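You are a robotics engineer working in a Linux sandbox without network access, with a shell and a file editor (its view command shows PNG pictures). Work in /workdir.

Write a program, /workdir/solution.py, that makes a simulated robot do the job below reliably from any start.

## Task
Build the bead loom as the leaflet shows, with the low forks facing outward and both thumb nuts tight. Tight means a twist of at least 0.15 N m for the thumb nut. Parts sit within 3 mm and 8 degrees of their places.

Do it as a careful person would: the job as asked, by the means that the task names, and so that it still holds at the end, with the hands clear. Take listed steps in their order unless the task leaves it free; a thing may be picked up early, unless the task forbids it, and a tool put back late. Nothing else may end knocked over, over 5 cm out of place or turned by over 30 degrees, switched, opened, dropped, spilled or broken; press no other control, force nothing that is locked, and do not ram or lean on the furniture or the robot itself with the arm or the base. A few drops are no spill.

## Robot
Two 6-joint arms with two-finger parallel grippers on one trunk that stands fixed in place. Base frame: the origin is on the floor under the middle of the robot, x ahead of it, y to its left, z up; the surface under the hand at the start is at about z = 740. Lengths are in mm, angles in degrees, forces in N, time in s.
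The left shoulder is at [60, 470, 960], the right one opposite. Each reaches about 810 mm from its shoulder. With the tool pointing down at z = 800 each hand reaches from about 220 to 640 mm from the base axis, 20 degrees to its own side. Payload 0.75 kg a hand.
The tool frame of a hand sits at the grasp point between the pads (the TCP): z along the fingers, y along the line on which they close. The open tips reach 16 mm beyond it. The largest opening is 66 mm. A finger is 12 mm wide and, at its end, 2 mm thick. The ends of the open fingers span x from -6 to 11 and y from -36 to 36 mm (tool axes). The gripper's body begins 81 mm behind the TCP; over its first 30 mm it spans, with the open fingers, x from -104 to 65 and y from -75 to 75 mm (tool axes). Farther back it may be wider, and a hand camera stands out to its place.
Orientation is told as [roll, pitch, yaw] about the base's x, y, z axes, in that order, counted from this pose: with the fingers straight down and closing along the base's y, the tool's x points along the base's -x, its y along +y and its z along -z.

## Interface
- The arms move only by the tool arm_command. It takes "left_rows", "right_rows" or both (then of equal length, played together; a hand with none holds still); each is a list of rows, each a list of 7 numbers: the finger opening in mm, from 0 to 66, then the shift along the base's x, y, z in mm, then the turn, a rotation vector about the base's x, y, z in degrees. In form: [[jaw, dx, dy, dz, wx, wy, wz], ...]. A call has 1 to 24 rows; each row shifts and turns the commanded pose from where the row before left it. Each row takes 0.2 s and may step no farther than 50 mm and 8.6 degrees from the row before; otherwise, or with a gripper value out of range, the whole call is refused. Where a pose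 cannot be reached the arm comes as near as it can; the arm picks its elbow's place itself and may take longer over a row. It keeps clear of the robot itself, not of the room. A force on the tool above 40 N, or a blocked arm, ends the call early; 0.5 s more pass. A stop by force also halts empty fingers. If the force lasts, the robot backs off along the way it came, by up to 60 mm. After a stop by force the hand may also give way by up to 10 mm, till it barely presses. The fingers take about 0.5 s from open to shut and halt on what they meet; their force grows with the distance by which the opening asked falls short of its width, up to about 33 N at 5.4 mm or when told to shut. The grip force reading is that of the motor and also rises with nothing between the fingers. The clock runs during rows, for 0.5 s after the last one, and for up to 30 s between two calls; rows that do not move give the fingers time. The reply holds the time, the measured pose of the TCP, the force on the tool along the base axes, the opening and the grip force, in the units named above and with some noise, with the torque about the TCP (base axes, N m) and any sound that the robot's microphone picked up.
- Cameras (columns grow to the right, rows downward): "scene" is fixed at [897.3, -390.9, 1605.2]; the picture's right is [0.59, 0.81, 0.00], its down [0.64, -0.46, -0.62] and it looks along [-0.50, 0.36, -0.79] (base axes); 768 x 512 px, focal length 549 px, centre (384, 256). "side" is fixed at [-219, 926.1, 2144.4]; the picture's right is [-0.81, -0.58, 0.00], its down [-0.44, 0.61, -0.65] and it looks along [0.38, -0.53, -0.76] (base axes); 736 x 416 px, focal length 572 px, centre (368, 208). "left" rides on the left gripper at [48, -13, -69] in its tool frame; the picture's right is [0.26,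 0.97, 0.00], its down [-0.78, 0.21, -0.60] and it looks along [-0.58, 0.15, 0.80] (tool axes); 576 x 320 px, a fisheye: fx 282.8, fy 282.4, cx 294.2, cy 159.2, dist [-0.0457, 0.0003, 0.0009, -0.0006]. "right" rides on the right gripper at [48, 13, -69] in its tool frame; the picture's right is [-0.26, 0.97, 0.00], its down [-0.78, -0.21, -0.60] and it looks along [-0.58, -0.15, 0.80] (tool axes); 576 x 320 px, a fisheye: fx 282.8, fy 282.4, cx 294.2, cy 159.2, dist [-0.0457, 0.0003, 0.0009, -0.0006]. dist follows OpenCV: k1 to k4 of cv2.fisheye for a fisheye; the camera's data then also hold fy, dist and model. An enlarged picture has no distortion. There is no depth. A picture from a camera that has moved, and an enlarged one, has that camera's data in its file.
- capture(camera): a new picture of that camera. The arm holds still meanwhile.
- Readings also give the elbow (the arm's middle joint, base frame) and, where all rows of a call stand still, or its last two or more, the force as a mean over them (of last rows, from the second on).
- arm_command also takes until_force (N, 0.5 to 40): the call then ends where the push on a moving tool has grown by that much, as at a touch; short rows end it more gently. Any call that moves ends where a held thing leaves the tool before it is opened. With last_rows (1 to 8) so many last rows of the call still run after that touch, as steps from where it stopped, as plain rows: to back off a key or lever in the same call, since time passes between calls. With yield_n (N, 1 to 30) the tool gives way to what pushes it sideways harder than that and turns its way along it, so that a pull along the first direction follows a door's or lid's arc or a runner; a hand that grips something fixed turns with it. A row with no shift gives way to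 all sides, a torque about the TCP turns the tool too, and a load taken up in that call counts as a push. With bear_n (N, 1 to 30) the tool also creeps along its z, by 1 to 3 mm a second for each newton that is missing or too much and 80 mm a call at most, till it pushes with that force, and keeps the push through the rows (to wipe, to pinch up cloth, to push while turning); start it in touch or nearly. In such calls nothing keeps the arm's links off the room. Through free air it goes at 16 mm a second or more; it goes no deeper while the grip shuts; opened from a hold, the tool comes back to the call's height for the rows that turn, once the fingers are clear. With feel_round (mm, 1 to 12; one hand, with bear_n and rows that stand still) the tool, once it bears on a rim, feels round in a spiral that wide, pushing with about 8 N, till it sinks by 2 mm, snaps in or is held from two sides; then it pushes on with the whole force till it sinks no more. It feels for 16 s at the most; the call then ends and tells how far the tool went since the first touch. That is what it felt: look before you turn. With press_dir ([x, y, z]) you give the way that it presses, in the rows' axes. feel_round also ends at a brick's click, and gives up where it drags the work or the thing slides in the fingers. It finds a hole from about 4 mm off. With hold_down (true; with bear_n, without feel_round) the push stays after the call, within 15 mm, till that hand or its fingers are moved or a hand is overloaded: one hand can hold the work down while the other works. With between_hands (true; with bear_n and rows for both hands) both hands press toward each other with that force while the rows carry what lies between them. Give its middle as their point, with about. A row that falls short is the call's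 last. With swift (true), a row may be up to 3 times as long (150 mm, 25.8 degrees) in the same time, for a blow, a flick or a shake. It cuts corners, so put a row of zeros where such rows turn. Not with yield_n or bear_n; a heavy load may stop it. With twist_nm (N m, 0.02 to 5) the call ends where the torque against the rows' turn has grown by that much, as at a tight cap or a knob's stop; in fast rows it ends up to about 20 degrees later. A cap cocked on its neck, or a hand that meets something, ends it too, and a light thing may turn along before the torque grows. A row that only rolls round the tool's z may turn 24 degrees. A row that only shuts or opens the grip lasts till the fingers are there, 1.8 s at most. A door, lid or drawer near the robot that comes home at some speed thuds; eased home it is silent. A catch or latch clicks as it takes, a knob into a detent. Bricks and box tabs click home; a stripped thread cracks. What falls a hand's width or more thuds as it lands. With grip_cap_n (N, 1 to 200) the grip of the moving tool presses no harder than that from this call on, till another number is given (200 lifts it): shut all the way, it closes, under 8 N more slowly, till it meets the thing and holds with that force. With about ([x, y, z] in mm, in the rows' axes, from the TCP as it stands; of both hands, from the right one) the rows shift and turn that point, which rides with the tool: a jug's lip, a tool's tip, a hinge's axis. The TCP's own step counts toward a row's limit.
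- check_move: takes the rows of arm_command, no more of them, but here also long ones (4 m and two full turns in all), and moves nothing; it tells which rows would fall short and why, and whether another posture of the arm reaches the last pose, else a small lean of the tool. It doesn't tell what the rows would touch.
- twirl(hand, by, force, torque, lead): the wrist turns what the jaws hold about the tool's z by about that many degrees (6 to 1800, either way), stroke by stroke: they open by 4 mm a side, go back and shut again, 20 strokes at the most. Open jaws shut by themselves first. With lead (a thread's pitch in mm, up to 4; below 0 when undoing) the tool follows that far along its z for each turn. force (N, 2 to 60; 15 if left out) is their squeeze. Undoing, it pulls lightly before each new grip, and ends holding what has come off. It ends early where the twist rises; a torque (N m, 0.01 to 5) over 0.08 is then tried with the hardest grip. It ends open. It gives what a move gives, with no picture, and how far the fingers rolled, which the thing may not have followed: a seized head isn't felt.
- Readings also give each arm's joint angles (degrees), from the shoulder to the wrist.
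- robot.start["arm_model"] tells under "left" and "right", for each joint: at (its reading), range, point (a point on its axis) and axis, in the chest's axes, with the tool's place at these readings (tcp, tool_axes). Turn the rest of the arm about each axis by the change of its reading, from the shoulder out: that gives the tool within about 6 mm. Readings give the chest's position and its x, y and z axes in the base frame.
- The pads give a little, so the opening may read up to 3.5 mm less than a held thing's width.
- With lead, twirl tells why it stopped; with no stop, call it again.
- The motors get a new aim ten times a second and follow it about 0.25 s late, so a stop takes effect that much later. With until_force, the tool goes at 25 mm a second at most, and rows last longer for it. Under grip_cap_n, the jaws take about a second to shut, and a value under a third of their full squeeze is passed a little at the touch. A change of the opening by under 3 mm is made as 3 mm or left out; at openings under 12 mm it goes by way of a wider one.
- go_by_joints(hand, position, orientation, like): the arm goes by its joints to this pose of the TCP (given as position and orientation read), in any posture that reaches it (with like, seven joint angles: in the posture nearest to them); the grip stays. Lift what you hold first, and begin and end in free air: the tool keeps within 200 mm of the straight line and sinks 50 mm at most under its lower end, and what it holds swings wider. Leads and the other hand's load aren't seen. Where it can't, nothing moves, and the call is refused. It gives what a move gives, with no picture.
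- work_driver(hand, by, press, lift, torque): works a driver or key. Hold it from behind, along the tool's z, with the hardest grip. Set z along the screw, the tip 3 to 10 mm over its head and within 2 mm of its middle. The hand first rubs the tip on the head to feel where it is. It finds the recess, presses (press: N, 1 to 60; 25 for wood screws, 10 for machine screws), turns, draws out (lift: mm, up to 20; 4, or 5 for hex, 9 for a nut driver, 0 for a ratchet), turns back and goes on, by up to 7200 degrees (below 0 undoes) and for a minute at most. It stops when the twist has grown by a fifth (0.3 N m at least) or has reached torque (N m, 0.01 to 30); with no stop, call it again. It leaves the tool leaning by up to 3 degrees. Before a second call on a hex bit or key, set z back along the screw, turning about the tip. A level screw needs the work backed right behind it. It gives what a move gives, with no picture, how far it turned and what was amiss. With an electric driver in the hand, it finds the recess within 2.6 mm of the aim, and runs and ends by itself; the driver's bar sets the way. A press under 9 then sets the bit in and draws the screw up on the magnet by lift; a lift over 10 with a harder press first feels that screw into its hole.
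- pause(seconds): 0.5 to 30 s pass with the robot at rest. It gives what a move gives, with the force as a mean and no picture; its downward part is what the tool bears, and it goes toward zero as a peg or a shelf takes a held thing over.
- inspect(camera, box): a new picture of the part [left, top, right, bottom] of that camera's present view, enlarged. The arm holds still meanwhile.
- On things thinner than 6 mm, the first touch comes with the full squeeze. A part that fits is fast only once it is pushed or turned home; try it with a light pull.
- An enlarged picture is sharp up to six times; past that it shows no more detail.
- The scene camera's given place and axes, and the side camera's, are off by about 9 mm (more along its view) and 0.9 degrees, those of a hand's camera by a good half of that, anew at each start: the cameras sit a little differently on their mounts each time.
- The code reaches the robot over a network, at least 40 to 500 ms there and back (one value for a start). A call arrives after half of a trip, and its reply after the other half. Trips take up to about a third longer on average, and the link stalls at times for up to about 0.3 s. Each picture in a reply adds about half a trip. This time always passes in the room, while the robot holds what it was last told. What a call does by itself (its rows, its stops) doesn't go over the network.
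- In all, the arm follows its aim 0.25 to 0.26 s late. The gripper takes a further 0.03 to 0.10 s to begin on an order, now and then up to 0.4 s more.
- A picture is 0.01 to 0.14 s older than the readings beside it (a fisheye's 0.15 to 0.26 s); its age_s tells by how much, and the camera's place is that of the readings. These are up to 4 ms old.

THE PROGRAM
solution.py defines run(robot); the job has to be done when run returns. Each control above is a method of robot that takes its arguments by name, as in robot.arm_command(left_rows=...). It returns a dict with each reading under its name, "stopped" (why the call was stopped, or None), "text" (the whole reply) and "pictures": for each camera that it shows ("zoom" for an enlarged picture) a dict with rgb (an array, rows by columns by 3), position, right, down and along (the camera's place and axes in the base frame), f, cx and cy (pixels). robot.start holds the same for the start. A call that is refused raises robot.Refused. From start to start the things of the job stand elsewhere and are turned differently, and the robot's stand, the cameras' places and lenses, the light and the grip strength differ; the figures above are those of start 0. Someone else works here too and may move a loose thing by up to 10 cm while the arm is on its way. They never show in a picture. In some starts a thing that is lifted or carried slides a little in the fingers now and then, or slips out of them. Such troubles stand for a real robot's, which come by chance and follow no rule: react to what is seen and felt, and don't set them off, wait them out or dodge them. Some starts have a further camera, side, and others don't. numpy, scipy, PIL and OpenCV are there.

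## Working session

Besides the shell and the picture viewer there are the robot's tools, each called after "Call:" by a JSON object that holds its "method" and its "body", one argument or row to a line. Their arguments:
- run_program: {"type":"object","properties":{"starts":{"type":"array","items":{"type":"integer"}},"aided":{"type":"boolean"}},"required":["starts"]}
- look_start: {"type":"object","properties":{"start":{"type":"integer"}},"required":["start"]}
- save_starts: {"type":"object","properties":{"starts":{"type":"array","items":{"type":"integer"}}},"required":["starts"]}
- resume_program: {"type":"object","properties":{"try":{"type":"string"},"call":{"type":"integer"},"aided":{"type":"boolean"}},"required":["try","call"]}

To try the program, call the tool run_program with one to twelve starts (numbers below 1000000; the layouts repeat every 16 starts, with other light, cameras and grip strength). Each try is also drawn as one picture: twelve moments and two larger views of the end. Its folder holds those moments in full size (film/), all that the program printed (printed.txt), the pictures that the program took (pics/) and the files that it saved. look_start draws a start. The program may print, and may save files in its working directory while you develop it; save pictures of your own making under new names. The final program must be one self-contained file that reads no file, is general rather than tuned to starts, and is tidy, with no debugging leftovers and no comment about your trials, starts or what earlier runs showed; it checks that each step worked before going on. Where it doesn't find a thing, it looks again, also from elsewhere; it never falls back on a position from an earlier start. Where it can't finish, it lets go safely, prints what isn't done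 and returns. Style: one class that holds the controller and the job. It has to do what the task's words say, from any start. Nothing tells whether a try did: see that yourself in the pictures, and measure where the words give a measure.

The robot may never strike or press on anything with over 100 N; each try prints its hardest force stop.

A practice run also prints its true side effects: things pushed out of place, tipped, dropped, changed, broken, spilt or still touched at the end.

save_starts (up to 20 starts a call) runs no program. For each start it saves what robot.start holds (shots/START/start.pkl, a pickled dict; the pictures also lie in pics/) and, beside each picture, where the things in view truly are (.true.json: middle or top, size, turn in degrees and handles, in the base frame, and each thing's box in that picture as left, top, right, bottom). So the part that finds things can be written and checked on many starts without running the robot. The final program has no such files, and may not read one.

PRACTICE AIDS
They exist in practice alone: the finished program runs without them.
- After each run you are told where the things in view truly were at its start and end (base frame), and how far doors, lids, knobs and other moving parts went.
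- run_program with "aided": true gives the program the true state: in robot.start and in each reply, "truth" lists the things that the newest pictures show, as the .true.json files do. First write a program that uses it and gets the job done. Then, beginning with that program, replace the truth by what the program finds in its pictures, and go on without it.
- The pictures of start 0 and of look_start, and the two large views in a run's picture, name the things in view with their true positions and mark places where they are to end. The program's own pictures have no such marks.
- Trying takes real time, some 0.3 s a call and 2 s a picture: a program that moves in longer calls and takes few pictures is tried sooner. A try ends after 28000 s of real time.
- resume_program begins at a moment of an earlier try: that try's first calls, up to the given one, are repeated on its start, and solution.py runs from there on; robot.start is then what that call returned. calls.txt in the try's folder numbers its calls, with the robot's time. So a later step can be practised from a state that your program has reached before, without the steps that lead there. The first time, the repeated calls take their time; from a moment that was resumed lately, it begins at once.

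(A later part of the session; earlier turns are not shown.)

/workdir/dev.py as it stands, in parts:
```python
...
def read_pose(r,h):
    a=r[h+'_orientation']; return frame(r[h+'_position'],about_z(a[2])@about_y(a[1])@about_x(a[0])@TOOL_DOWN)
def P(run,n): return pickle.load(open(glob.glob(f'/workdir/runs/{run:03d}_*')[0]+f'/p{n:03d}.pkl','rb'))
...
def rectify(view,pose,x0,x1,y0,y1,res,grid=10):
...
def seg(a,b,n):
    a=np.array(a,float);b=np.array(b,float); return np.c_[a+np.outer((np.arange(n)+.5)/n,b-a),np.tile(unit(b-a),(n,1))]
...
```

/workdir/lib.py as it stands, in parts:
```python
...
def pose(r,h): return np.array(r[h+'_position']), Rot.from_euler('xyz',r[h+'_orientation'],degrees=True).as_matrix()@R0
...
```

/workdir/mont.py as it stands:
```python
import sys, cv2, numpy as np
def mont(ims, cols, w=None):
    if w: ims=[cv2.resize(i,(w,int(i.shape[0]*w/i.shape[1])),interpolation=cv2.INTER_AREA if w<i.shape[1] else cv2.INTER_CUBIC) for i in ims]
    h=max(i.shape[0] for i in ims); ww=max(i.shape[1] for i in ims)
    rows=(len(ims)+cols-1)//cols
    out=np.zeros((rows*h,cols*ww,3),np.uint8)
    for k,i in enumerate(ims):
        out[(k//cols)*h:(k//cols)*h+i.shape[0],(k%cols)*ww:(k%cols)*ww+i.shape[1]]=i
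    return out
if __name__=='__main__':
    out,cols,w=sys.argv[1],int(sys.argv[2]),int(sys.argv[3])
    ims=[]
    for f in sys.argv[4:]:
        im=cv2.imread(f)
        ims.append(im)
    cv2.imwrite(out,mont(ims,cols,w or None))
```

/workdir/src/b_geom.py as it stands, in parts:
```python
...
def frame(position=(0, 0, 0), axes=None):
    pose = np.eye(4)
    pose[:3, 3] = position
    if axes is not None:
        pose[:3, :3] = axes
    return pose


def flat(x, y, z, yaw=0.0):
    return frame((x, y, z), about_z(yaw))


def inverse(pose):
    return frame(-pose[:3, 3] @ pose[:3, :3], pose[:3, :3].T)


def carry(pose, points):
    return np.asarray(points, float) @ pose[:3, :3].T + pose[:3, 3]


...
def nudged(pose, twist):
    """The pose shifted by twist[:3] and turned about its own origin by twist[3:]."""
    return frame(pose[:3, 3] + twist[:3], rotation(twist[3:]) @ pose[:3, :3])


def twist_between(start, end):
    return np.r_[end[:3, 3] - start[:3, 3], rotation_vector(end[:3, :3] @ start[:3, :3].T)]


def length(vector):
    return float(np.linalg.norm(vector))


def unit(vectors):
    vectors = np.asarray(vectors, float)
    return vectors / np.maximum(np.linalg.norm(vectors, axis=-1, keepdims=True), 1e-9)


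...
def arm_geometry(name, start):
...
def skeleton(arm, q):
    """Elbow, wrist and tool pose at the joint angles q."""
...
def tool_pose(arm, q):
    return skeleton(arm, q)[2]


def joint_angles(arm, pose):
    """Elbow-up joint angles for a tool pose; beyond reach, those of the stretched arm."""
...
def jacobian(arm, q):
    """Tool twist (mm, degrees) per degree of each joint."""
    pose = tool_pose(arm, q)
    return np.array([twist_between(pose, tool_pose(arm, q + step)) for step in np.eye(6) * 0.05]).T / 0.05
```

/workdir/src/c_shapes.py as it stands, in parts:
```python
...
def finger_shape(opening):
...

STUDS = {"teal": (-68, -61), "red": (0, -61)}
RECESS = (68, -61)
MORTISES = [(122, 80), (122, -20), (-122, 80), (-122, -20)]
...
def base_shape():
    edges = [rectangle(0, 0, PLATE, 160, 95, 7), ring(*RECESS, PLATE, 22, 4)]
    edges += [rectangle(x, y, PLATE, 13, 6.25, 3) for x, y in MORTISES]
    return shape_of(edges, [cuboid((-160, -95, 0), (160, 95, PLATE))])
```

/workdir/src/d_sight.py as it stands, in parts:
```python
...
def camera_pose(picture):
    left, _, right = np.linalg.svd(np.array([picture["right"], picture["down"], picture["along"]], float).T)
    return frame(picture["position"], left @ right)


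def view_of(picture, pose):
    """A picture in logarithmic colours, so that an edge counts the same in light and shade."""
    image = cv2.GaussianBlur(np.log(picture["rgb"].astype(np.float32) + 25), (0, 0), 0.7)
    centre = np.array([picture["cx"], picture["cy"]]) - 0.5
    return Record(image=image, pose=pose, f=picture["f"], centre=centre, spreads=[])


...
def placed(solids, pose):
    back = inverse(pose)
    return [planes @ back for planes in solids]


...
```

```bash
cd /workdir; python3 - <<'E'
s=open('/workdir/src/c_shapes.py').read()
s=s.replace('STUDS = {"teal": (-68, -61), "red": (0, -61)}','STUDS = {"teal": (-68, -62), "red": (-2, -62)}').replace("RECESS = (68, -61)","RECESS = (66, -60)").replace("PLATE, 22, 4)","PLATE, 22.1, 4)").replace("13, 6.25, 3)","13.25, 6.25, 3)")
open('/workdir/src/c_shapes.py','w').write(s)
E
python3 t_base.py > /dev/null
cat > t_arm2.py <<'E'
from dev import *
D=pickle.load(open('v/base11.pkl','rb')); LG=pickle.load(open('runs/011_start0/log.pkl','rb')); st=LG['st']
A={h:arm_geometry(h,st) for h in ('left','right')}
B0=flat(461,-3,740,83)
def torques(a,q):
    # gravity lever arms
    e,w,T=skeleton(a,q); J=jacobian(a,q); out=np.zeros(6)
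    for m,p,n in ((.8,(a.shoulder+e)/2,2),(.9,(e+w)/2,3),(.9,w+T[:3,2]*70,6)):
        Jp=J[:3]+np.cross(J[3:].T*RADIAN,p-T[:3,3]).T
        out[:n]+=-m*9.81*Jp[2,:n]/RADIAN/1000
    return out
for d in D:
    a=A[d['h']]; d['q']=joint_angles(a,d['T']); d['tau']=torques(a,d['q'])
    lg=[l for l in LG['log'] if l['h']==d['h'] and l['t']==d['r']['t']][0]; d['lag']=lg['aim']-lg['q']
    i=[k for k,l in enumerate(LG['log']) if l is lg][0]; d['mv']=np.sign(lg['q']-LG['log'][i-1]['q'])
def run(use):
    names=dict(off=6,mount=6,tool=6,sag=6,link=3,gain=6,lag=6,mv=6,sgn=6); sig=dict(off=[3]*6,mount=[5,5,5,1,1,1],tool=[1,1,1,.5,.5,.5],sag=[1]*6,link=[3]*3,gain=[.02]*6,lag=[1]*6,mv=[.3]*6,sgn=[.5]*6)
    S=np.r_[[1,1,.5],np.tile(np.concatenate([sig[k] for k in use]),2)]
    def parts(x,h):
        x=x[3:].reshape(2,-1)[int(h=='right')]; o={k:np.zeros(n) for k,n in names.items()}; i=0
        for k in use: o[k]=x[i:i+names[k]]; i+=names[k]
        return o
    def err(x):
        out=[]
        for d in D:
            p=parts(x,d['h']); a=Record(**vars(A[d['h']])); a.upper+=p['link'][0]; a.fore+=p['link'][1]; a.hand+=p['link'][2]
            T=tool_pose(a,d['q']+p['off']+p['sag']*d['tau']+p['gain']*(d['q']-[45,30,70,0,60,0])+p['lag']*d['lag']+p['mv']*d['mv']+p['sgn']*np.tanh(d['tau']/.05))
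            M=frame(a.shoulder); T=M@nudged(np.eye(4),p['mount'])@inverse(M)@T@nudged(np.eye(4),p['tool'])
            B=nudged(B0,np.array([x[0],x[1],0,0,0,x[2]]))
            out.append(twist_between(T,B@inverse(d['f'].pose)@d['T']))
        return np.array(out)
    s=least_squares(lambda x:np.r_[(err(x)/[.4,.4,.4,.15,.15,.15]).ravel(),x/S],np.zeros(len(S)),loss='soft_l1',max_nfev=8)
    e=err(s.x); print(use,'rms R',np.sqrt((e[:26]**2).mean(0)),'L',np.sqrt((e[26:]**2).mean(0)),s.x[:3])
    for h in A: print('  ',h,{k:parts(s.x,h)[k] for k in use})
    return e
if __name__=='__main__':
  for use in (['off'],['off','tool'],['off','tool','sag'],['off','tool','sag','mount'],['off','tool','sag','mv'],['off','tool','sag','lag'],['off','tool','sag','gain'],['off','tool','sag','sgn']): e=run(use)
  print(e)
E
python3 t_arm2.py
```

```text
['off'] rms R [1.93 1.38 1.16 0.45 0.38 0.29] L [0.91 0.77 0.68 0.63 0.28 0.17] [-0.12 -0.36 -1.03]
   left {'off': array([ 0.45,  0.07,  0.11, -0.1 , -1.  , -0.82])}
   right {'off': array([ 0.12,  0.27, -0.  , -1.23,  1.09, -1.89])}
['off', 'tool'] rms R [1.26 1.11 0.69 0.17 0.19 0.11] L [0.71 0.79 0.64 0.24 0.38 0.1 ] [-0.05 -0.7  -0.8 ]
   left {'off': array([ 0.46,  0.08,  0.05,  0.02, -0.99, -0.33]), 'tool': array([ 0.03,  0.09,  0.23,  0.5 , -0.19,  0.31])}
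   right {'off': array([-0.05,  0.53, -0.32, -1.07,  1.36, -1.3 ]), 'tool': array([ 0.48, -0.02,  0.1 , -0.28,  0.23, -1.28])}
['off', 'tool', 'sag'] rms R [2.02 2.19 0.73 1.56 0.36 2.91] L [0.96 1.16 0.65 0.78 0.79 0.18] [ 0.02  0.03 -0.33]
   left {'off': array([ 0.53, -0.04, -0.02,  0.08, -0.2 , -0.06]), 'tool': array([ 0.02, -0.01,  0.01,  0.06, -0.1 ,  0.06]), 'sag': array([-0.  ,  0.03, -0.04,  0.  , -0.03,  0.  ])}
   right {'off': array([-0.24,  0.05,  0.04, -0.35,  0.09, -0.23]), 'tool': array([ 0.04, -0.01,  0.01,  0.03,  0.04, -0.22]), 'sag': array([-0.  ,  0.  ,  0.14, -0.01,  0.01,  0.  ])}
['off', 'tool', 'sag', 'mount'] rms R [1.96 2.15 0.77 1.44 0.31 2.84] L [0.59 1.08 0.56 0.72 0.67 0.18] [-0.    0.01 -0.33]
   left {'off': array([ 0.25, -0.02, -0.02,  0.  , -0.25, -0.05]), 'tool': array([ 0.01,  0.  ,  0.01,  0.07, -0.12,  0.05]), 'sag': array([ 0.  ,  0.04, -0.08,  0.  , -0.04, -0.  ]), 'mount': array([-0.04,  0.  , -0.02, -0.02, -0.  , -0.25])}
   right {'off': array([-0.11,  0.05,  0.03, -0.32,  0.11, -0.25]), 'tool': array([ 0.05, -0.01,  0.01,  0.02,  0.04, -0.25]), 'sag': array([ 0.  ,  0.  ,  0.12, -0.01,  0.02,  0.  ]), 'mount': array([ 0.04, -0.01,  0.  , -0.16, -0.11, -0.11])}
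['off', 'tool', 'sag', 'mv'] rms R [1.82 2.04 0.74 1.55 0.36 2.95] L [0.78 0.97 0.57 0.74 0.76 0.16] [ 0.01  0.04 -0.33]
   left {'off': array([ 0.51, -0.01, -0.01,  0.08, -0.21, -0.06]), 'tool': array([ 0.02, -0.01,  0.01,  0.06, -0.1 ,  0.06]), 'sag': array([ 0.  ,  0.03, -0.06, -0.  , -0.03,  0.  ]), 'mv': array([0.06, 0.05, 0.02, 0.02, 0.04, 0.  ])}
   right {'off': array([-0.27,  0.04,  0.03, -0.36,  0.09, -0.22]), 'tool': array([ 0.04, -0.02,  0.  ,  0.03,  0.04, -0.22]), 'sag': array([ 0.  ,  0.01,  0.13, -0.  ,  0.01, -0.  ]), 'mv': array([-0.06, -0.05, -0.04,  0.03,  0.06,  0.  ])}
['off', 'tool', 'sag', 'lag'] rms R [1.86 1.49 0.81 1.36 0.6  2.93] L [1.02 1.09 0.61 0.76 0.74 0.18] [ 0.02  0.03 -0.32]
   left {'off': array([ 0.52, -0.03, -0.02,  0.08, -0.2 , -0.05]), 'tool': array([ 0.02, -0.02,  0.01,  0.06, -0.1 ,  0.05]), 'sag': array([ 0.  ,  0.03, -0.05,  0.  , -0.03,  0.  ]), 'lag': array([ 0.12,  0.04,  0.01, -0.01,  0.08, -0.  ])}
   right {'off': array([-0.17,  0.04,  0.03, -0.3 ,  0.09, -0.21]), 'tool': array([ 0.03, -0.01,  0.01,  0.  ,  0.07, -0.21]), 'sag': array([-0.  ,  0.01,  0.12, -0.  ,  0.01,  0.  ]), 'lag': array([-0.14,  0.01, -0.03,  0.21, -0.1 , -0.12])}
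['off', 'tool', 'sag', 'gain'] rms R [2.61 3.77 0.74 1.96 0.64 3.54] L [2.39 3.61 0.56 1.   0.93 0.27] [-0.  0. -0.]
   left {'off': array([ 0.01,  0.  , -0.  ,  0.  , -0.  , -0.  ]), 'tool': array([ 0., -0.,  0.,  0., -0.,  0.]), 'sag': array([ 0.  ,  0.01, -0.  ,  0.  , -0.  , -0.  ]), 'gain': array([ 0.04,  0.  , -0.  , -0.01,  0.  , -0.  ])}
   right {'off': array([-0.01,  0.01,  0.  , -0.01,  0.  , -0.  ]), 'tool': array([ 0., -0.,  0.,  0., -0., -0.]), 'sag': array([-0.  ,  0.05,  0.02,  0.  ,  0.  , -0.  ]), 'gain': array([-0.02,  0.  ,  0.01, -0.01,  0.01,  0.03])}
['off', 'tool', 'sag', 'sgn'] rms R [1.96 2.13 0.72 1.55 0.38 2.93] L [0.92 1.14 0.61 0.74 0.75 0.18] [ 0.02  0.03 -0.32]
   left {'off': array([ 0.52, -0.04, -0.01,  0.08, -0.19, -0.06]), 'tool': array([ 0.02, -0.01,  0.01,  0.06, -0.1 ,  0.06]), 'sag': array([ 0.  ,  0.02, -0.01,  0.  , -0.03,  0.  ]), 'sgn': array([ 0.  , -0.04, -0.01,  0.03, -0.14,  0.  ])}
   right {'off': array([-0.24,  0.04,  0.03, -0.35,  0.08, -0.22]), 'tool': array([ 0.04, -0.01,  0.01,  0.03,  0.04, -0.22]), 'sag': array([ 0.  ,  0.  ,  0.12, -0.  ,  0.01,  0.  ]), 'sgn': array([ 0.  ,  0.04,  0.03, -0.03,  0.06,  0.  ])}
[[ 2.68  1.06  0.76 -1.25  0.16  3.32]
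 [-0.67  3.75 -1.45 -1.2  -0.94  3.24]
 [ 1.24 -0.1   0.26 -1.46 -0.21  3.05]
 [-0.18 -2.19  0.22 -1.5   0.1   2.83]
 [ 0.96  0.41 -0.05 -1.37  0.12  3.11]
 [ 2.56 -1.43  0.12 -1.94 -0.09  2.54]
 [ 0.23  2.49 -0.26 -0.88 -0.36  3.34]
 [ 2.78 -0.95 -0.16 -2.04 -0.21  2.6 ]
 [-0.2   0.93 -0.37 -1.02 -0.16  3.03]
 [ 0.89  1.11 -1.33 -1.29 -0.15  3.22]
 [-0.23 -0.5   0.29 -1.17 -0.02  2.97]
 [ 5.87 -1.52 -0.41 -2.57 -0.73  1.95]
 [ 2.55 -0.72 -1.36 -1.81 -0.19  2.82]
 [-0.87  0.11 -0.02 -1.55 -0.21  2.85]
 [ 0.61  1.26 -0.58 -0.94 -0.3   3.21]
 [ 0.29  8.29 -0.03 -0.67 -1.09  3.52]
 [ 1.3  -1.03 -0.5  -1.31 -0.12  3.06]
 [-1.16  0.84  0.11 -0.91 -0.37  3.23]
 [ 0.17 -0.24  0.98 -1.6   0.22  2.68]
 [ 1.16 -2.27  0.71 -1.52  0.24  2.7 ]
 [ 1.52  0.35  0.88 -1.7   0.35  2.71]
 [ 3.35  0.9   0.93 -2.07  0.04  2.62]
 [ 0.81  0.28  0.74 -1.04 -0.18  3.34]
 [ 3.33 -0.92 -1.22 -2.2  -0.33  2.45]
 [ 1.48 -1.41  0.87 -2.19  0.06  2.09]
 [-0.54  1.35 -0.12 -1.16 -0.35  3.04]
 [-0.33 -0.17 -0.87 -0.48 -1.27  0.08]
 [ 1.36  0.7  -0.75 -0.98 -0.6   0.16]
 [ 0.61  0.78  0.22 -0.95 -0.59 -0.26]
 [ 1.   -1.42  0.89 -0.76 -0.58 -0.13]
 [ 1.53  1.05 -0.35 -0.81 -0.52 -0.02]
 [ 0.75 -0.24 -0.57 -1.01 -0.63 -0.07]
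 [ 0.6  -1.46  0.27 -0.57 -0.22 -0.08]
 [ 0.49  1.21 -1.12 -0.93 -1.04  0.01]
 [ 1.41  0.74 -0.24 -0.6  -0.36 -0.07]
 [-0.04 -1.83  1.02 -0.23 -0.3  -0.24]
 [ 0.92 -0.19 -0.71 -0.51 -0.81 -0.03]
 [ 0.6   0.89 -0.7  -0.97 -0.58 -0.21]
 [ 0.82  0.85 -0.44 -0.83 -1.08 -0.02]
 [ 1.16  0.99  0.49 -0.46 -0.89 -0.01]
 [ 0.9   0.28 -0.57 -1.12 -0.75 -0.05]
 [ 1.23  2.82 -0.6   0.9  -0.39  0.45]
 [ 1.38 -0.18 -0.01 -0.49 -0.64  0.  ]
 [-0.11 -2.13  1.09 -0.48 -0.06 -0.29]
 [ 0.04  0.31  0.05 -0.23 -1.33  0.14]
 [ 1.02 -1.07  0.38 -0.78 -0.87  0.  ]
 [ 0.65  1.51 -0.25 -0.47 -1.05  0.09]
 [ 0.97  0.59 -0.05 -0.55 -0.97  0.11]
 [ 1.68  0.12 -0.53 -0.64 -0.34 -0.04]
 [-0.24 -0.74 -0.48 -0.77 -0.82 -0.32]
 [ 0.5  -1.58 -0.22 -0.96 -0.42 -0.23]
 [ 0.43  0.08  0.81 -0.73 -0.65 -0.28]]
```

```bash
cd /workdir; python3 - <<'E'
s=open('t_arm2.py').read()
s=s.replace("s=least_squares(lambda x:np.r_[(err(x)/[.4,.4,.4,.15,.15,.15]).ravel(),x/S],np.zeros(len(S)),loss='soft_l1',max_nfev=8)",
"""s=Record(x=np.zeros(len(S))); F=lambda x:np.r_[(err(x)/[.4,.4,.4,.15,.15,.15]).ravel(),x/S]
    for it in range(2):
        r=F(s.x); J=np.array([(F(s.x+d)-r)/.01 for d in np.diag(S)*.01]).T; s.x=s.x-S*np.linalg.lstsq(J,r,rcond=None)[0]""").replace("  print(e)\n","")
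open('t_arm2.py','w').write(s)
E
python3 t_arm2.py
```

```text
['off'] rms R [1.11 1.02 0.57 0.21 0.24 0.07] L [0.56 0.46 0.49 0.28 0.24 0.12] [ 1.12 -5.   -0.86]
   left {'off': array([ 0.65,  0.63, -0.78,  0.04, -1.04, -0.55])}
   right {'off': array([-0.52,  0.42, -0.18, -0.88,  1.72, -3.07])}
['off', 'tool'] rms R [0.61 0.51 0.5  0.1  0.17 0.07] L [0.34 0.28 0.38 0.09 0.13 0.06] [ 0.88 -5.06 -0.98]
   left {'off': array([ 0.7 ,  0.37, -0.6 , -0.06, -1.03, -0.55]), 'tool': array([-0.26,  0.46,  1.61,  0.35,  0.09,  0.02])}
   right {'off': array([-0.45,  0.14, -0.03, -0.96,  1.63, -2.77]), 'tool': array([ 1.23,  0.25,  1.95, -0.19,  0.11, -0.08])}
['off', 'tool', 'sag'] rms R [0.63 0.48 0.47 0.11 0.17 0.06] L [0.33 0.26 0.37 0.09 0.13 0.05] [ 1.29 -4.66 -0.95]
   left {'off': array([ 0.65,  0.34, -0.63, -0.07, -1.04, -0.56]), 'tool': array([-0.29,  0.44,  1.82,  0.36,  0.08,  0.02]), 'sag': array([ 0.  , -0.  ,  0.01,  0.28,  0.25,  0.  ])}
   right {'off': array([-0.46,  0.37,  0.1 , -0.96,  1.63, -2.82]), 'tool': array([ 1.21,  0.26,  1.91, -0.2 ,  0.1 , -0.08]), 'sag': array([-0.  , -0.01, -0.09, -0.14,  0.59,  0.  ])}
['off', 'tool', 'sag', 'mount'] rms R [0.53 0.37 0.44 0.07 0.16 0.04] L [0.31 0.23 0.36 0.07 0.13 0.05] [ 0.08 -0.11 -0.5 ]
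   left {'off': array([ 0.13,  0.22, -0.73, -0.07, -0.95, -0.63]), 'tool': array([-0.31,  0.42,  0.89,  0.35,  0.11,  0.02]), 'sag': array([-0.  ,  0.01,  0.02,  0.07,  0.25,  0.  ]), 'mount': array([-5.24,  0.93, -1.89, -0.04,  0.01, -0.01])}
   right {'off': array([-0.03, -0.46,  0.26, -0.69,  1.92, -2.87]), 'tool': array([ 1.2 ,  0.14,  0.72, -0.21,  0.08, -0.08]), 'sag': array([-0.  ,  0.01, -0.12, -0.49,  0.21,  0.  ]), 'mount': array([ 3.34,  1.87, -3.15, -0.52,  0.03, -0.01])}
['off', 'tool', 'sag', 'mv'] rms R [0.61 0.47 0.42 0.11 0.17 0.06] L [0.31 0.25 0.36 0.09 0.12 0.05] [ 1.38 -4.68 -0.96]
   left {'off': array([ 0.64,  0.36, -0.74, -0.06, -1.03, -0.59]), 'tool': array([-0.28,  0.41,  1.82,  0.37,  0.09,  0.02]), 'sag': array([ 0.  , -0.  ,  0.04,  0.26,  0.09,  0.  ]), 'mv': array([ 0.  ,  0.01,  0.02,  0.01, -0.04,  0.  ])}
   right {'off': array([-0.46,  0.51,  0.05, -0.96,  1.61, -2.81]), 'tool': array([ 1.19,  0.21,  1.79, -0.19,  0.1 , -0.08]), 'sag': array([ 0.  , -0.03, -0.07, -0.24,  0.66,  0.  ]), 'mv': array([-0.02,  0.03,  0.01, -0.02,  0.03, -0.01])}
['off', 'tool', 'sag', 'lag'] rms R [0.65 0.42 0.45 0.1  0.16 0.05] L [0.31 0.25 0.35 0.09 0.13 0.07] [ 1.19 -4.69 -0.96]
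   left {'off': array([ 0.66,  0.38, -0.59, -0.07, -1.02, -0.58]), 'tool': array([-0.58,  0.3 ,  1.68,  0.4 ,  0.01,  0.02]), 'sag': array([-0.  , -0.01,  0.01,  0.39,  0.25, -0.  ]), 'lag': array([-0.  ,  0.  , -0.01,  0.07,  0.03,  0.06])}
   right {'off': array([-0.44,  0.4 ,  0.09, -0.94,  1.5 , -2.8 ]), 'tool': array([ 1.36,  0.03,  1.63, -0.16,  0.12, -0.08]), 'sag': array([-0.  , -0.01, -0.07, -0.1 ,  0.75, -0.  ]), 'lag': array([ 0.  ,  0.03,  0.02,  0.01, -0.03,  0.02])}
['off', 'tool', 'sag', 'gain'] rms R [0.59 0.44 0.48 0.11 0.16 0.06] L [0.3  0.24 0.32 0.08 0.11 0.06] [ 1.65 -4.16 -0.93]
   left {'off': array([ 0.59, -0.17, -0.21, -0.06, -1.15, -0.62]), 'tool': array([-0.23,  0.44,  1.33,  0.36,  0.1 ,  0.02]), 'sag': array([ 0.  ,  0.06, -0.06,  0.36, -0.08, -0.  ]), 'gain': array([-0.  , -0.01, -0.  ,  0.  , -0.  ,  0.  ])}
   right {'off': array([-0.43,  1.26, -0.99, -0.97,  1.62, -2.82]), 'tool': array([ 1.17,  0.25,  1.32, -0.19,  0.1 , -0.08]), 'sag': array([ 0.  , -0.1 ,  0.13,  0.34,  0.77,  0.  ]), 'gain': array([-0.01,  0.01,  0.  ,  0.  ,  0.  , -0.  ])}
['off', 'tool', 'sag', 'sgn'] rms R [0.63 0.48 0.47 0.11 0.17 0.06] L [0.33 0.27 0.35 0.08 0.12 0.06] [ 1.24 -4.6  -0.95]
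   left {'off': array([ 0.64,  0.36, -0.9 , -0.06, -1.01, -0.57]), 'tool': array([-0.26,  0.38,  1.75,  0.36,  0.09,  0.02]), 'sag': array([-0.  , -0.01,  0.11,  0.15,  0.69,  0.  ]), 'sgn': array([ 0.  ,  0.01, -0.03,  0.01, -0.18,  0.  ])}
   right {'off': array([-0.45,  0.36,  0.12, -0.96,  1.62, -2.81]), 'tool': array([ 1.22,  0.27,  1.91, -0.2 ,  0.1 , -0.08]), 'sag': array([-0.  , -0.01, -0.09, -0.45,  0.54, -0.  ]), 'sgn': array([-0.  ,  0.01,  0.  ,  0.04,  0.02, -0.  ])}
```

```bash
cd /workdir
cat > t_arm3.py <<'E'
import t_arm2; from t_arm2 import *
for h in A:
    DD=[d for d in D if d['h']==h]
    Ls=[inverse(d['T'])@camera_pose(P(11,d['n'])['pic']) for d in DD]
    tw=np.array([twist_between(Ls[0],L) for L in Ls]); L0=nudged(Ls[0],tw.mean(0)); print(h,L0[:3,3],tw.std(0))
    for d,L in zip(DD,Ls):
        # true camera = B inv(f) v.pose ; tool = camera inv(EYE L0)
        E=pickle.load(open('v/eye11.pkl','rb'))[h]
        d['f'].pose=d['T']@E@L0@inverse(d['v'].pose)@d['f'].pose
    print(np.c_[[d['q'][5] for d in DD],tw-tw.mean(0)][:12])
run(['off','tool','mount']);run(['off','tool','mount','sag','link'])
for n in range(1,6): q=P(11,n); print(q['pic']['position'],q['r']['right_position'],q['r']['right_orientation'],q['pic']['right'].tolist())
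E
python3 t_arm3.py
```

```text
left [ 47.65 -12.32 -69.16] [0.54 0.36 0.2  0.06 0.06 0.03]
[[-128.29    0.96   -0.38    0.1     0.05   -0.11    0.02]
 [  33.39   -0.37    0.03   -0.42   -0.02    0.05    0.01]
 [  58.04   -0.53   -0.02    0.08   -0.07    0.02    0.  ]
 [  39.59   -0.15    0.18   -0.19   -0.04   -0.02   -0.04]
 [  -7.09    0.05    0.08   -0.18    0.02   -0.02    0.02]
 [  55.59   -0.47   -0.06   -0.05   -0.02    0.03   -0.01]
 [   6.52    0.09    0.54    0.41    0.08    0.02    0.05]
 [  58.08   -0.54   -0.01    0.04   -0.02    0.04    0.  ]
 [  -6.34    0.09    0.49    0.05    0.08    0.02    0.03]
 [ -21.84    1.13   -0.26    0.51    0.06    0.01   -0.05]
 [ -66.83    0.48   -0.07   -0.37    0.08   -0.05   -0.02]
 [  45.4    -0.34    0.08    0.03   -0.06    0.1    -0.02]]
right [ 47.81  12.87 -68.9 ] [0.43 0.35 0.16 0.06 0.08 0.04]
[[-137.5    -0.35   -0.5     0.1     0.     -0.09   -0.01]
 [  38.7     0.77   -0.33   -0.01    0.03    0.1    -0.  ]
 [ -92.23   -0.3    -0.09    0.16    0.01   -0.12   -0.04]
 [ -67.24   -0.32    0.31   -0.02   -0.06   -0.08   -0.01]
 [  22.13    0.17    0.16    0.08   -0.02    0.08    0.02]
 [ -61.9    -0.5     0.12   -0.1    -0.04   -0.07   -0.03]
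 [  65.7     0.58   -0.55    0.31    0.06    0.09   -0.03]
 [ -46.9    -0.48    0.31   -0.06   -0.01   -0.07    0.01]
 [  69.32    0.39   -0.15   -0.06    0.08    0.12   -0.02]
 [  14.37    0.63   -0.25   -0.11   -0.05    0.04    0.06]
 [   0.      0.51    0.16    0.03   -0.05    0.06    0.02]
 [ -50.4    -0.82    0.11   -0.06   -0.05   -0.09    0.05]]
['off', 'tool', 'mount'] rms R [0.5  0.4  0.42 0.09 0.17 0.04] L [0.28 0.23 0.36 0.07 0.13 0.04] [ 0.04 -0.12 -0.46]
   left {'off': array([ 0.13,  0.26, -0.67, -0.01, -0.89, -0.62]), 'tool': array([-0.2 ,  0.1 ,  0.45,  0.34,  0.08,  0.02]), 'mount': array([-4.61,  1.28, -1.86,  0.04,  0.05, -0.01])}
   right {'off': array([ 0.05, -0.18, -0.11, -0.69,  1.91, -2.85]), 'tool': array([ 1.19, -0.13,  0.31, -0.16,  0.08, -0.08]), 'mount': array([ 3.63,  1.75, -3.27, -0.3 , -0.06,  0.  ])}
['off', 'tool', 'mount', 'sag', 'link'] rms R [0.49 0.39 0.4  0.09 0.16 0.04] L [0.28 0.24 0.36 0.07 0.12 0.04] [ 0.03 -0.11 -0.46]
   left {'off': array([ 0.12,  0.53, -0.67, -0.01, -0.87, -0.62]), 'tool': array([-0.2 ,  0.09,  0.02,  0.35,  0.07,  0.02]), 'mount': array([-4.39,  0.97, -2.46,  0.08,  0.08, -0.01]), 'sag': array([ 0.  , -0.03, -0.03,  0.02,  0.03,  0.  ]), 'link': array([ 0.47, -1.1 ,  0.22])}
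   right {'off': array([ 0.05,  0.03,  0.06, -0.68,  1.93, -2.85]), 'tool': array([ 1.2 , -0.15,  0.  , -0.18,  0.08, -0.08]), 'mount': array([ 3.65,  1.84, -3.51, -0.43,  0.04,  0.01]), 'sag': array([ 0.  , -0.03, -0.09, -0.31,  0.07, -0.  ]), 'link': array([ 0.25, -0.93,  0.02])}
[ 250.6 -437.6 1077.2] [299.3, -449.6, 1008.4] [1.0, -0.3, -0.3] [0.2608, 0.9652, 0.0174]
[ 250.  -437.7 1076.9] [299.4, -449.6, 1008.3] [1.0, -0.7, -0.3] [0.2609, 0.9652, 0.0196]
[ 249.8 -437.8 1076.9] [299.1, -449.7, 1008.2] [1.0, -0.6, -0.3] [0.261, 0.9651, 0.0192]
[ 249.3 -437.9 1076.9] [298.2, -449.9, 1008.1] [1.0, -0.4, -0.3] [0.2609, 0.9652, 0.0175]
[ 249.6 -438.6 1076.8] [298.6, -450.4, 1008.1] [1.1, -0.5, -0.2] [0.2586, 0.9658, 0.0203]
```

```bash
cd /workdir; cat > cal11.py <<'E'
from dev import *
st=pickle.load(open('runs/011_start0/log.pkl','rb'))['st']; A={h:arm_geometry(h,st) for h in ('left','right')}
EY=pickle.load(open('v/eye11.pkl','rb'))
C={'left':dict(off=[0.13,0.26,-0.67,-0.01,-0.89,-0.62],tool=[-0.2,0.1,0.45,0.34,0.08,0.02],mount=[-4.61,1.28,-1.86,0.04,0.05,-0.01],L=[47.65,-12.32,-69.16]),
'right':dict(off=[0.05,-0.18,-0.11,-0.69,1.91,-2.85],tool=[1.19,-0.13,0.31,-0.16,0.08,-0.08],mount=[3.63,1.75,-3.27,-0.3,-0.06,0],L=[47.81,12.87,-68.9])}
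def tool(r,h):
    a=A[h];p=C[h]; T=tool_pose(a,joint_angles(a,read_pose(r,h))+p['off']); M=frame(a.shoulder)
    return M@nudged(np.eye(4),np.array(p['mount']))@inverse(M)@T
def V(n,run=11):
    q=P(run,n); h=q['cam']; L=inverse(read_pose(q['r'],h))@camera_pose(q['pic']); L[:3,3]=C[h]['L']; T=tool(q['r'],h)
    v=view_of(q['pic'],T@nudged(np.eye(4),np.array(C[h]['tool']))@EY[h]@L); v.tool=T; v.r=q['r']; v.bl=placed(finger_shape(q['r'][h+'_width']).blockers,T); return v
def rect(x,y,z,a,b,n,m):
    c=[(x+a,y+b,z),(x-a,y+b,z),(x-a,y-b,z),(x+a,y-b,z)]
    return np.vstack([seg(c[i],c[(i+1)%4],(n,m)[i%2]) for i in range(4)])
def circ(x,y,z,r,n):
    a=np.arange(n)*2*np.pi/n; return np.c_[x+r*np.cos(a),y+r*np.sin(a),z+0*a,-np.sin(a),np.cos(a),0*a]
def limb(a,b,r,eye,n):
    a=np.array(a,float);b=np.array(b,float); ax=unit(b-a); c=eye-a-ax*((eye-a)@ax); p=r/length(c)
    return np.vstack([seg(a+o,b+o,n) for o in [r*(p*unit(c)+s*np.sqrt(1-p*p)*np.cross(ax,unit(c))) for s in (-1,1)]])
E
cat > t_p1.py <<'E'
from cal11 import *
v=V(74); U=flat(457,357,758,-61)
# plane x,z of upright at y=-6 or +6
eye=carry(inverse(U),v.pose[:3,3]); print(eye); s=np.sign(eye[1])
F=U@frame((0,6*s,0),np.array([[1,0,0],[0,0,-1],[0,1,0.]]))
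ims=[rectify(v,F,-40,40,-20,90,.125,5)]
v=V(77); T=tool(v.r,'left'); q=P(11,76); H=inverse(tool(q['r'],'left'))@U; U2=T@H; print(H); eye=carry(inverse(U2),v.pose[:3,3]); print(eye); s=np.sign(eye[1])
F=U2@frame((0,6*s,0),np.array([[1,0,0],[0,0,-1],[0,1,0.]]))
ims+=[rectify(v,F,-40,40,-20,90,.125,5)]
cv2.imwrite('v/a.png',mont(ims,2))
E
python3 t_p1.py
```

```text
[  11.45 -164.02   97.06]
[[-1.    0.02 -0.02  4.57]
 [ 0.02  1.    0.02 -1.5 ]
 [ 0.02  0.02 -1.   43.43]
 [ 0.    0.    0.    1.  ]]
[  -4.83 -173.2    46.21]
```

View /workdir/v/a.png

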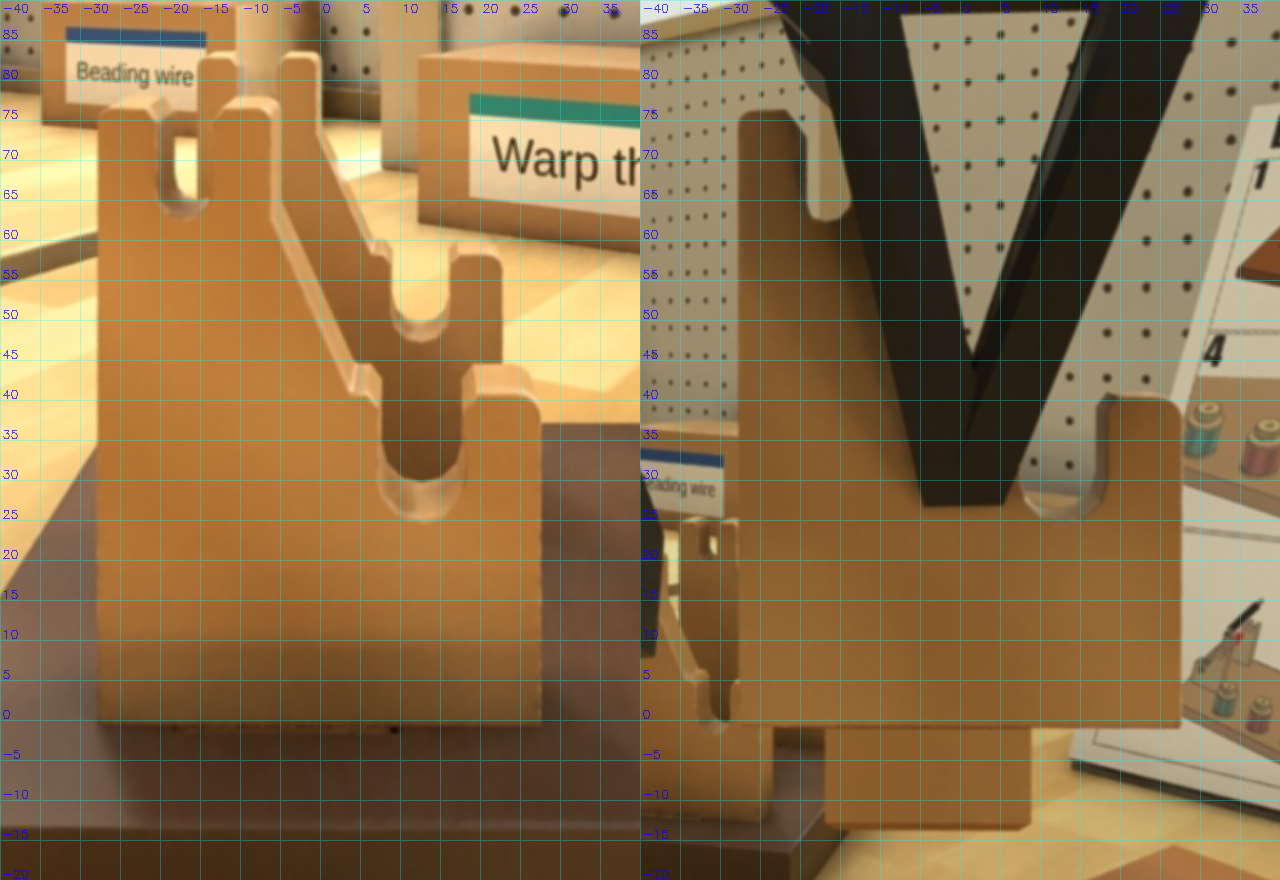

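```bash
cd /workdir; cat > t_p2.py <<'E'
from cal11 import *
ims=[]
def turned(name,ns,xy,rings,limbs,g0,sig):
    vs=[V(n) for n in ns]
    def model(x):
        g=x[:len(g0)]; out=[]
        for i,v in enumerate(vs):
            T=nudged(flat(*xy,740),np.r_[x[len(g0)+2*i:][:2],0,0,0,0]); eye=carry(inverse(T),v.pose[:3,3])
            E=np.vstack([circ(0,0,z,r,n) for r,z,n in rings(g)]+[limb((0,0,a),(0,0,b),r,eye,12) for r,a,b in limbs(g)])
            out.append((v,carry(T,E[:,:3]),E[:,3:]))
        return out
    return vs,model
# side silhouettes: rectify on the vertical plane through the axis, and the top plane
def show(n,xy,ztop,half=26,res=.11):
    v=V(n); return rectify(v,flat(*xy,740+ztop),-half,half,-half,half,res,5)
ims=[show(32,(341,-236),36),show(33,(341,-236),36),show(33,(341,-236),0),show(34,(310,-163),13),show(35,(310,-163),13),show(35,(310,-163),0),show(36,(348,-462),28),show(37,(348,-462),28),show(37,(348,-462),0)]
cv2.imwrite('v/a.png',mont(ims,3))
C_=flat(518,-298,740,-90)
ims=[rectify(V(42),C_@flat(0,0,22),-110,110,-70,70,.25,10),rectify(V(38),C_@flat(0,0,21),-110,110,-70,70,.25,10),rectify(V(40),C_@flat(0,0,19),-110,110,-70,70,.25,10),rectify(V(75),flat(509,336,758,-61),-110,110,-70,70,.25,10)]
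cv2.imwrite('v/b.png',mont(ims,2))
E
python3 t_p2.py
```

```text
(no output)
```

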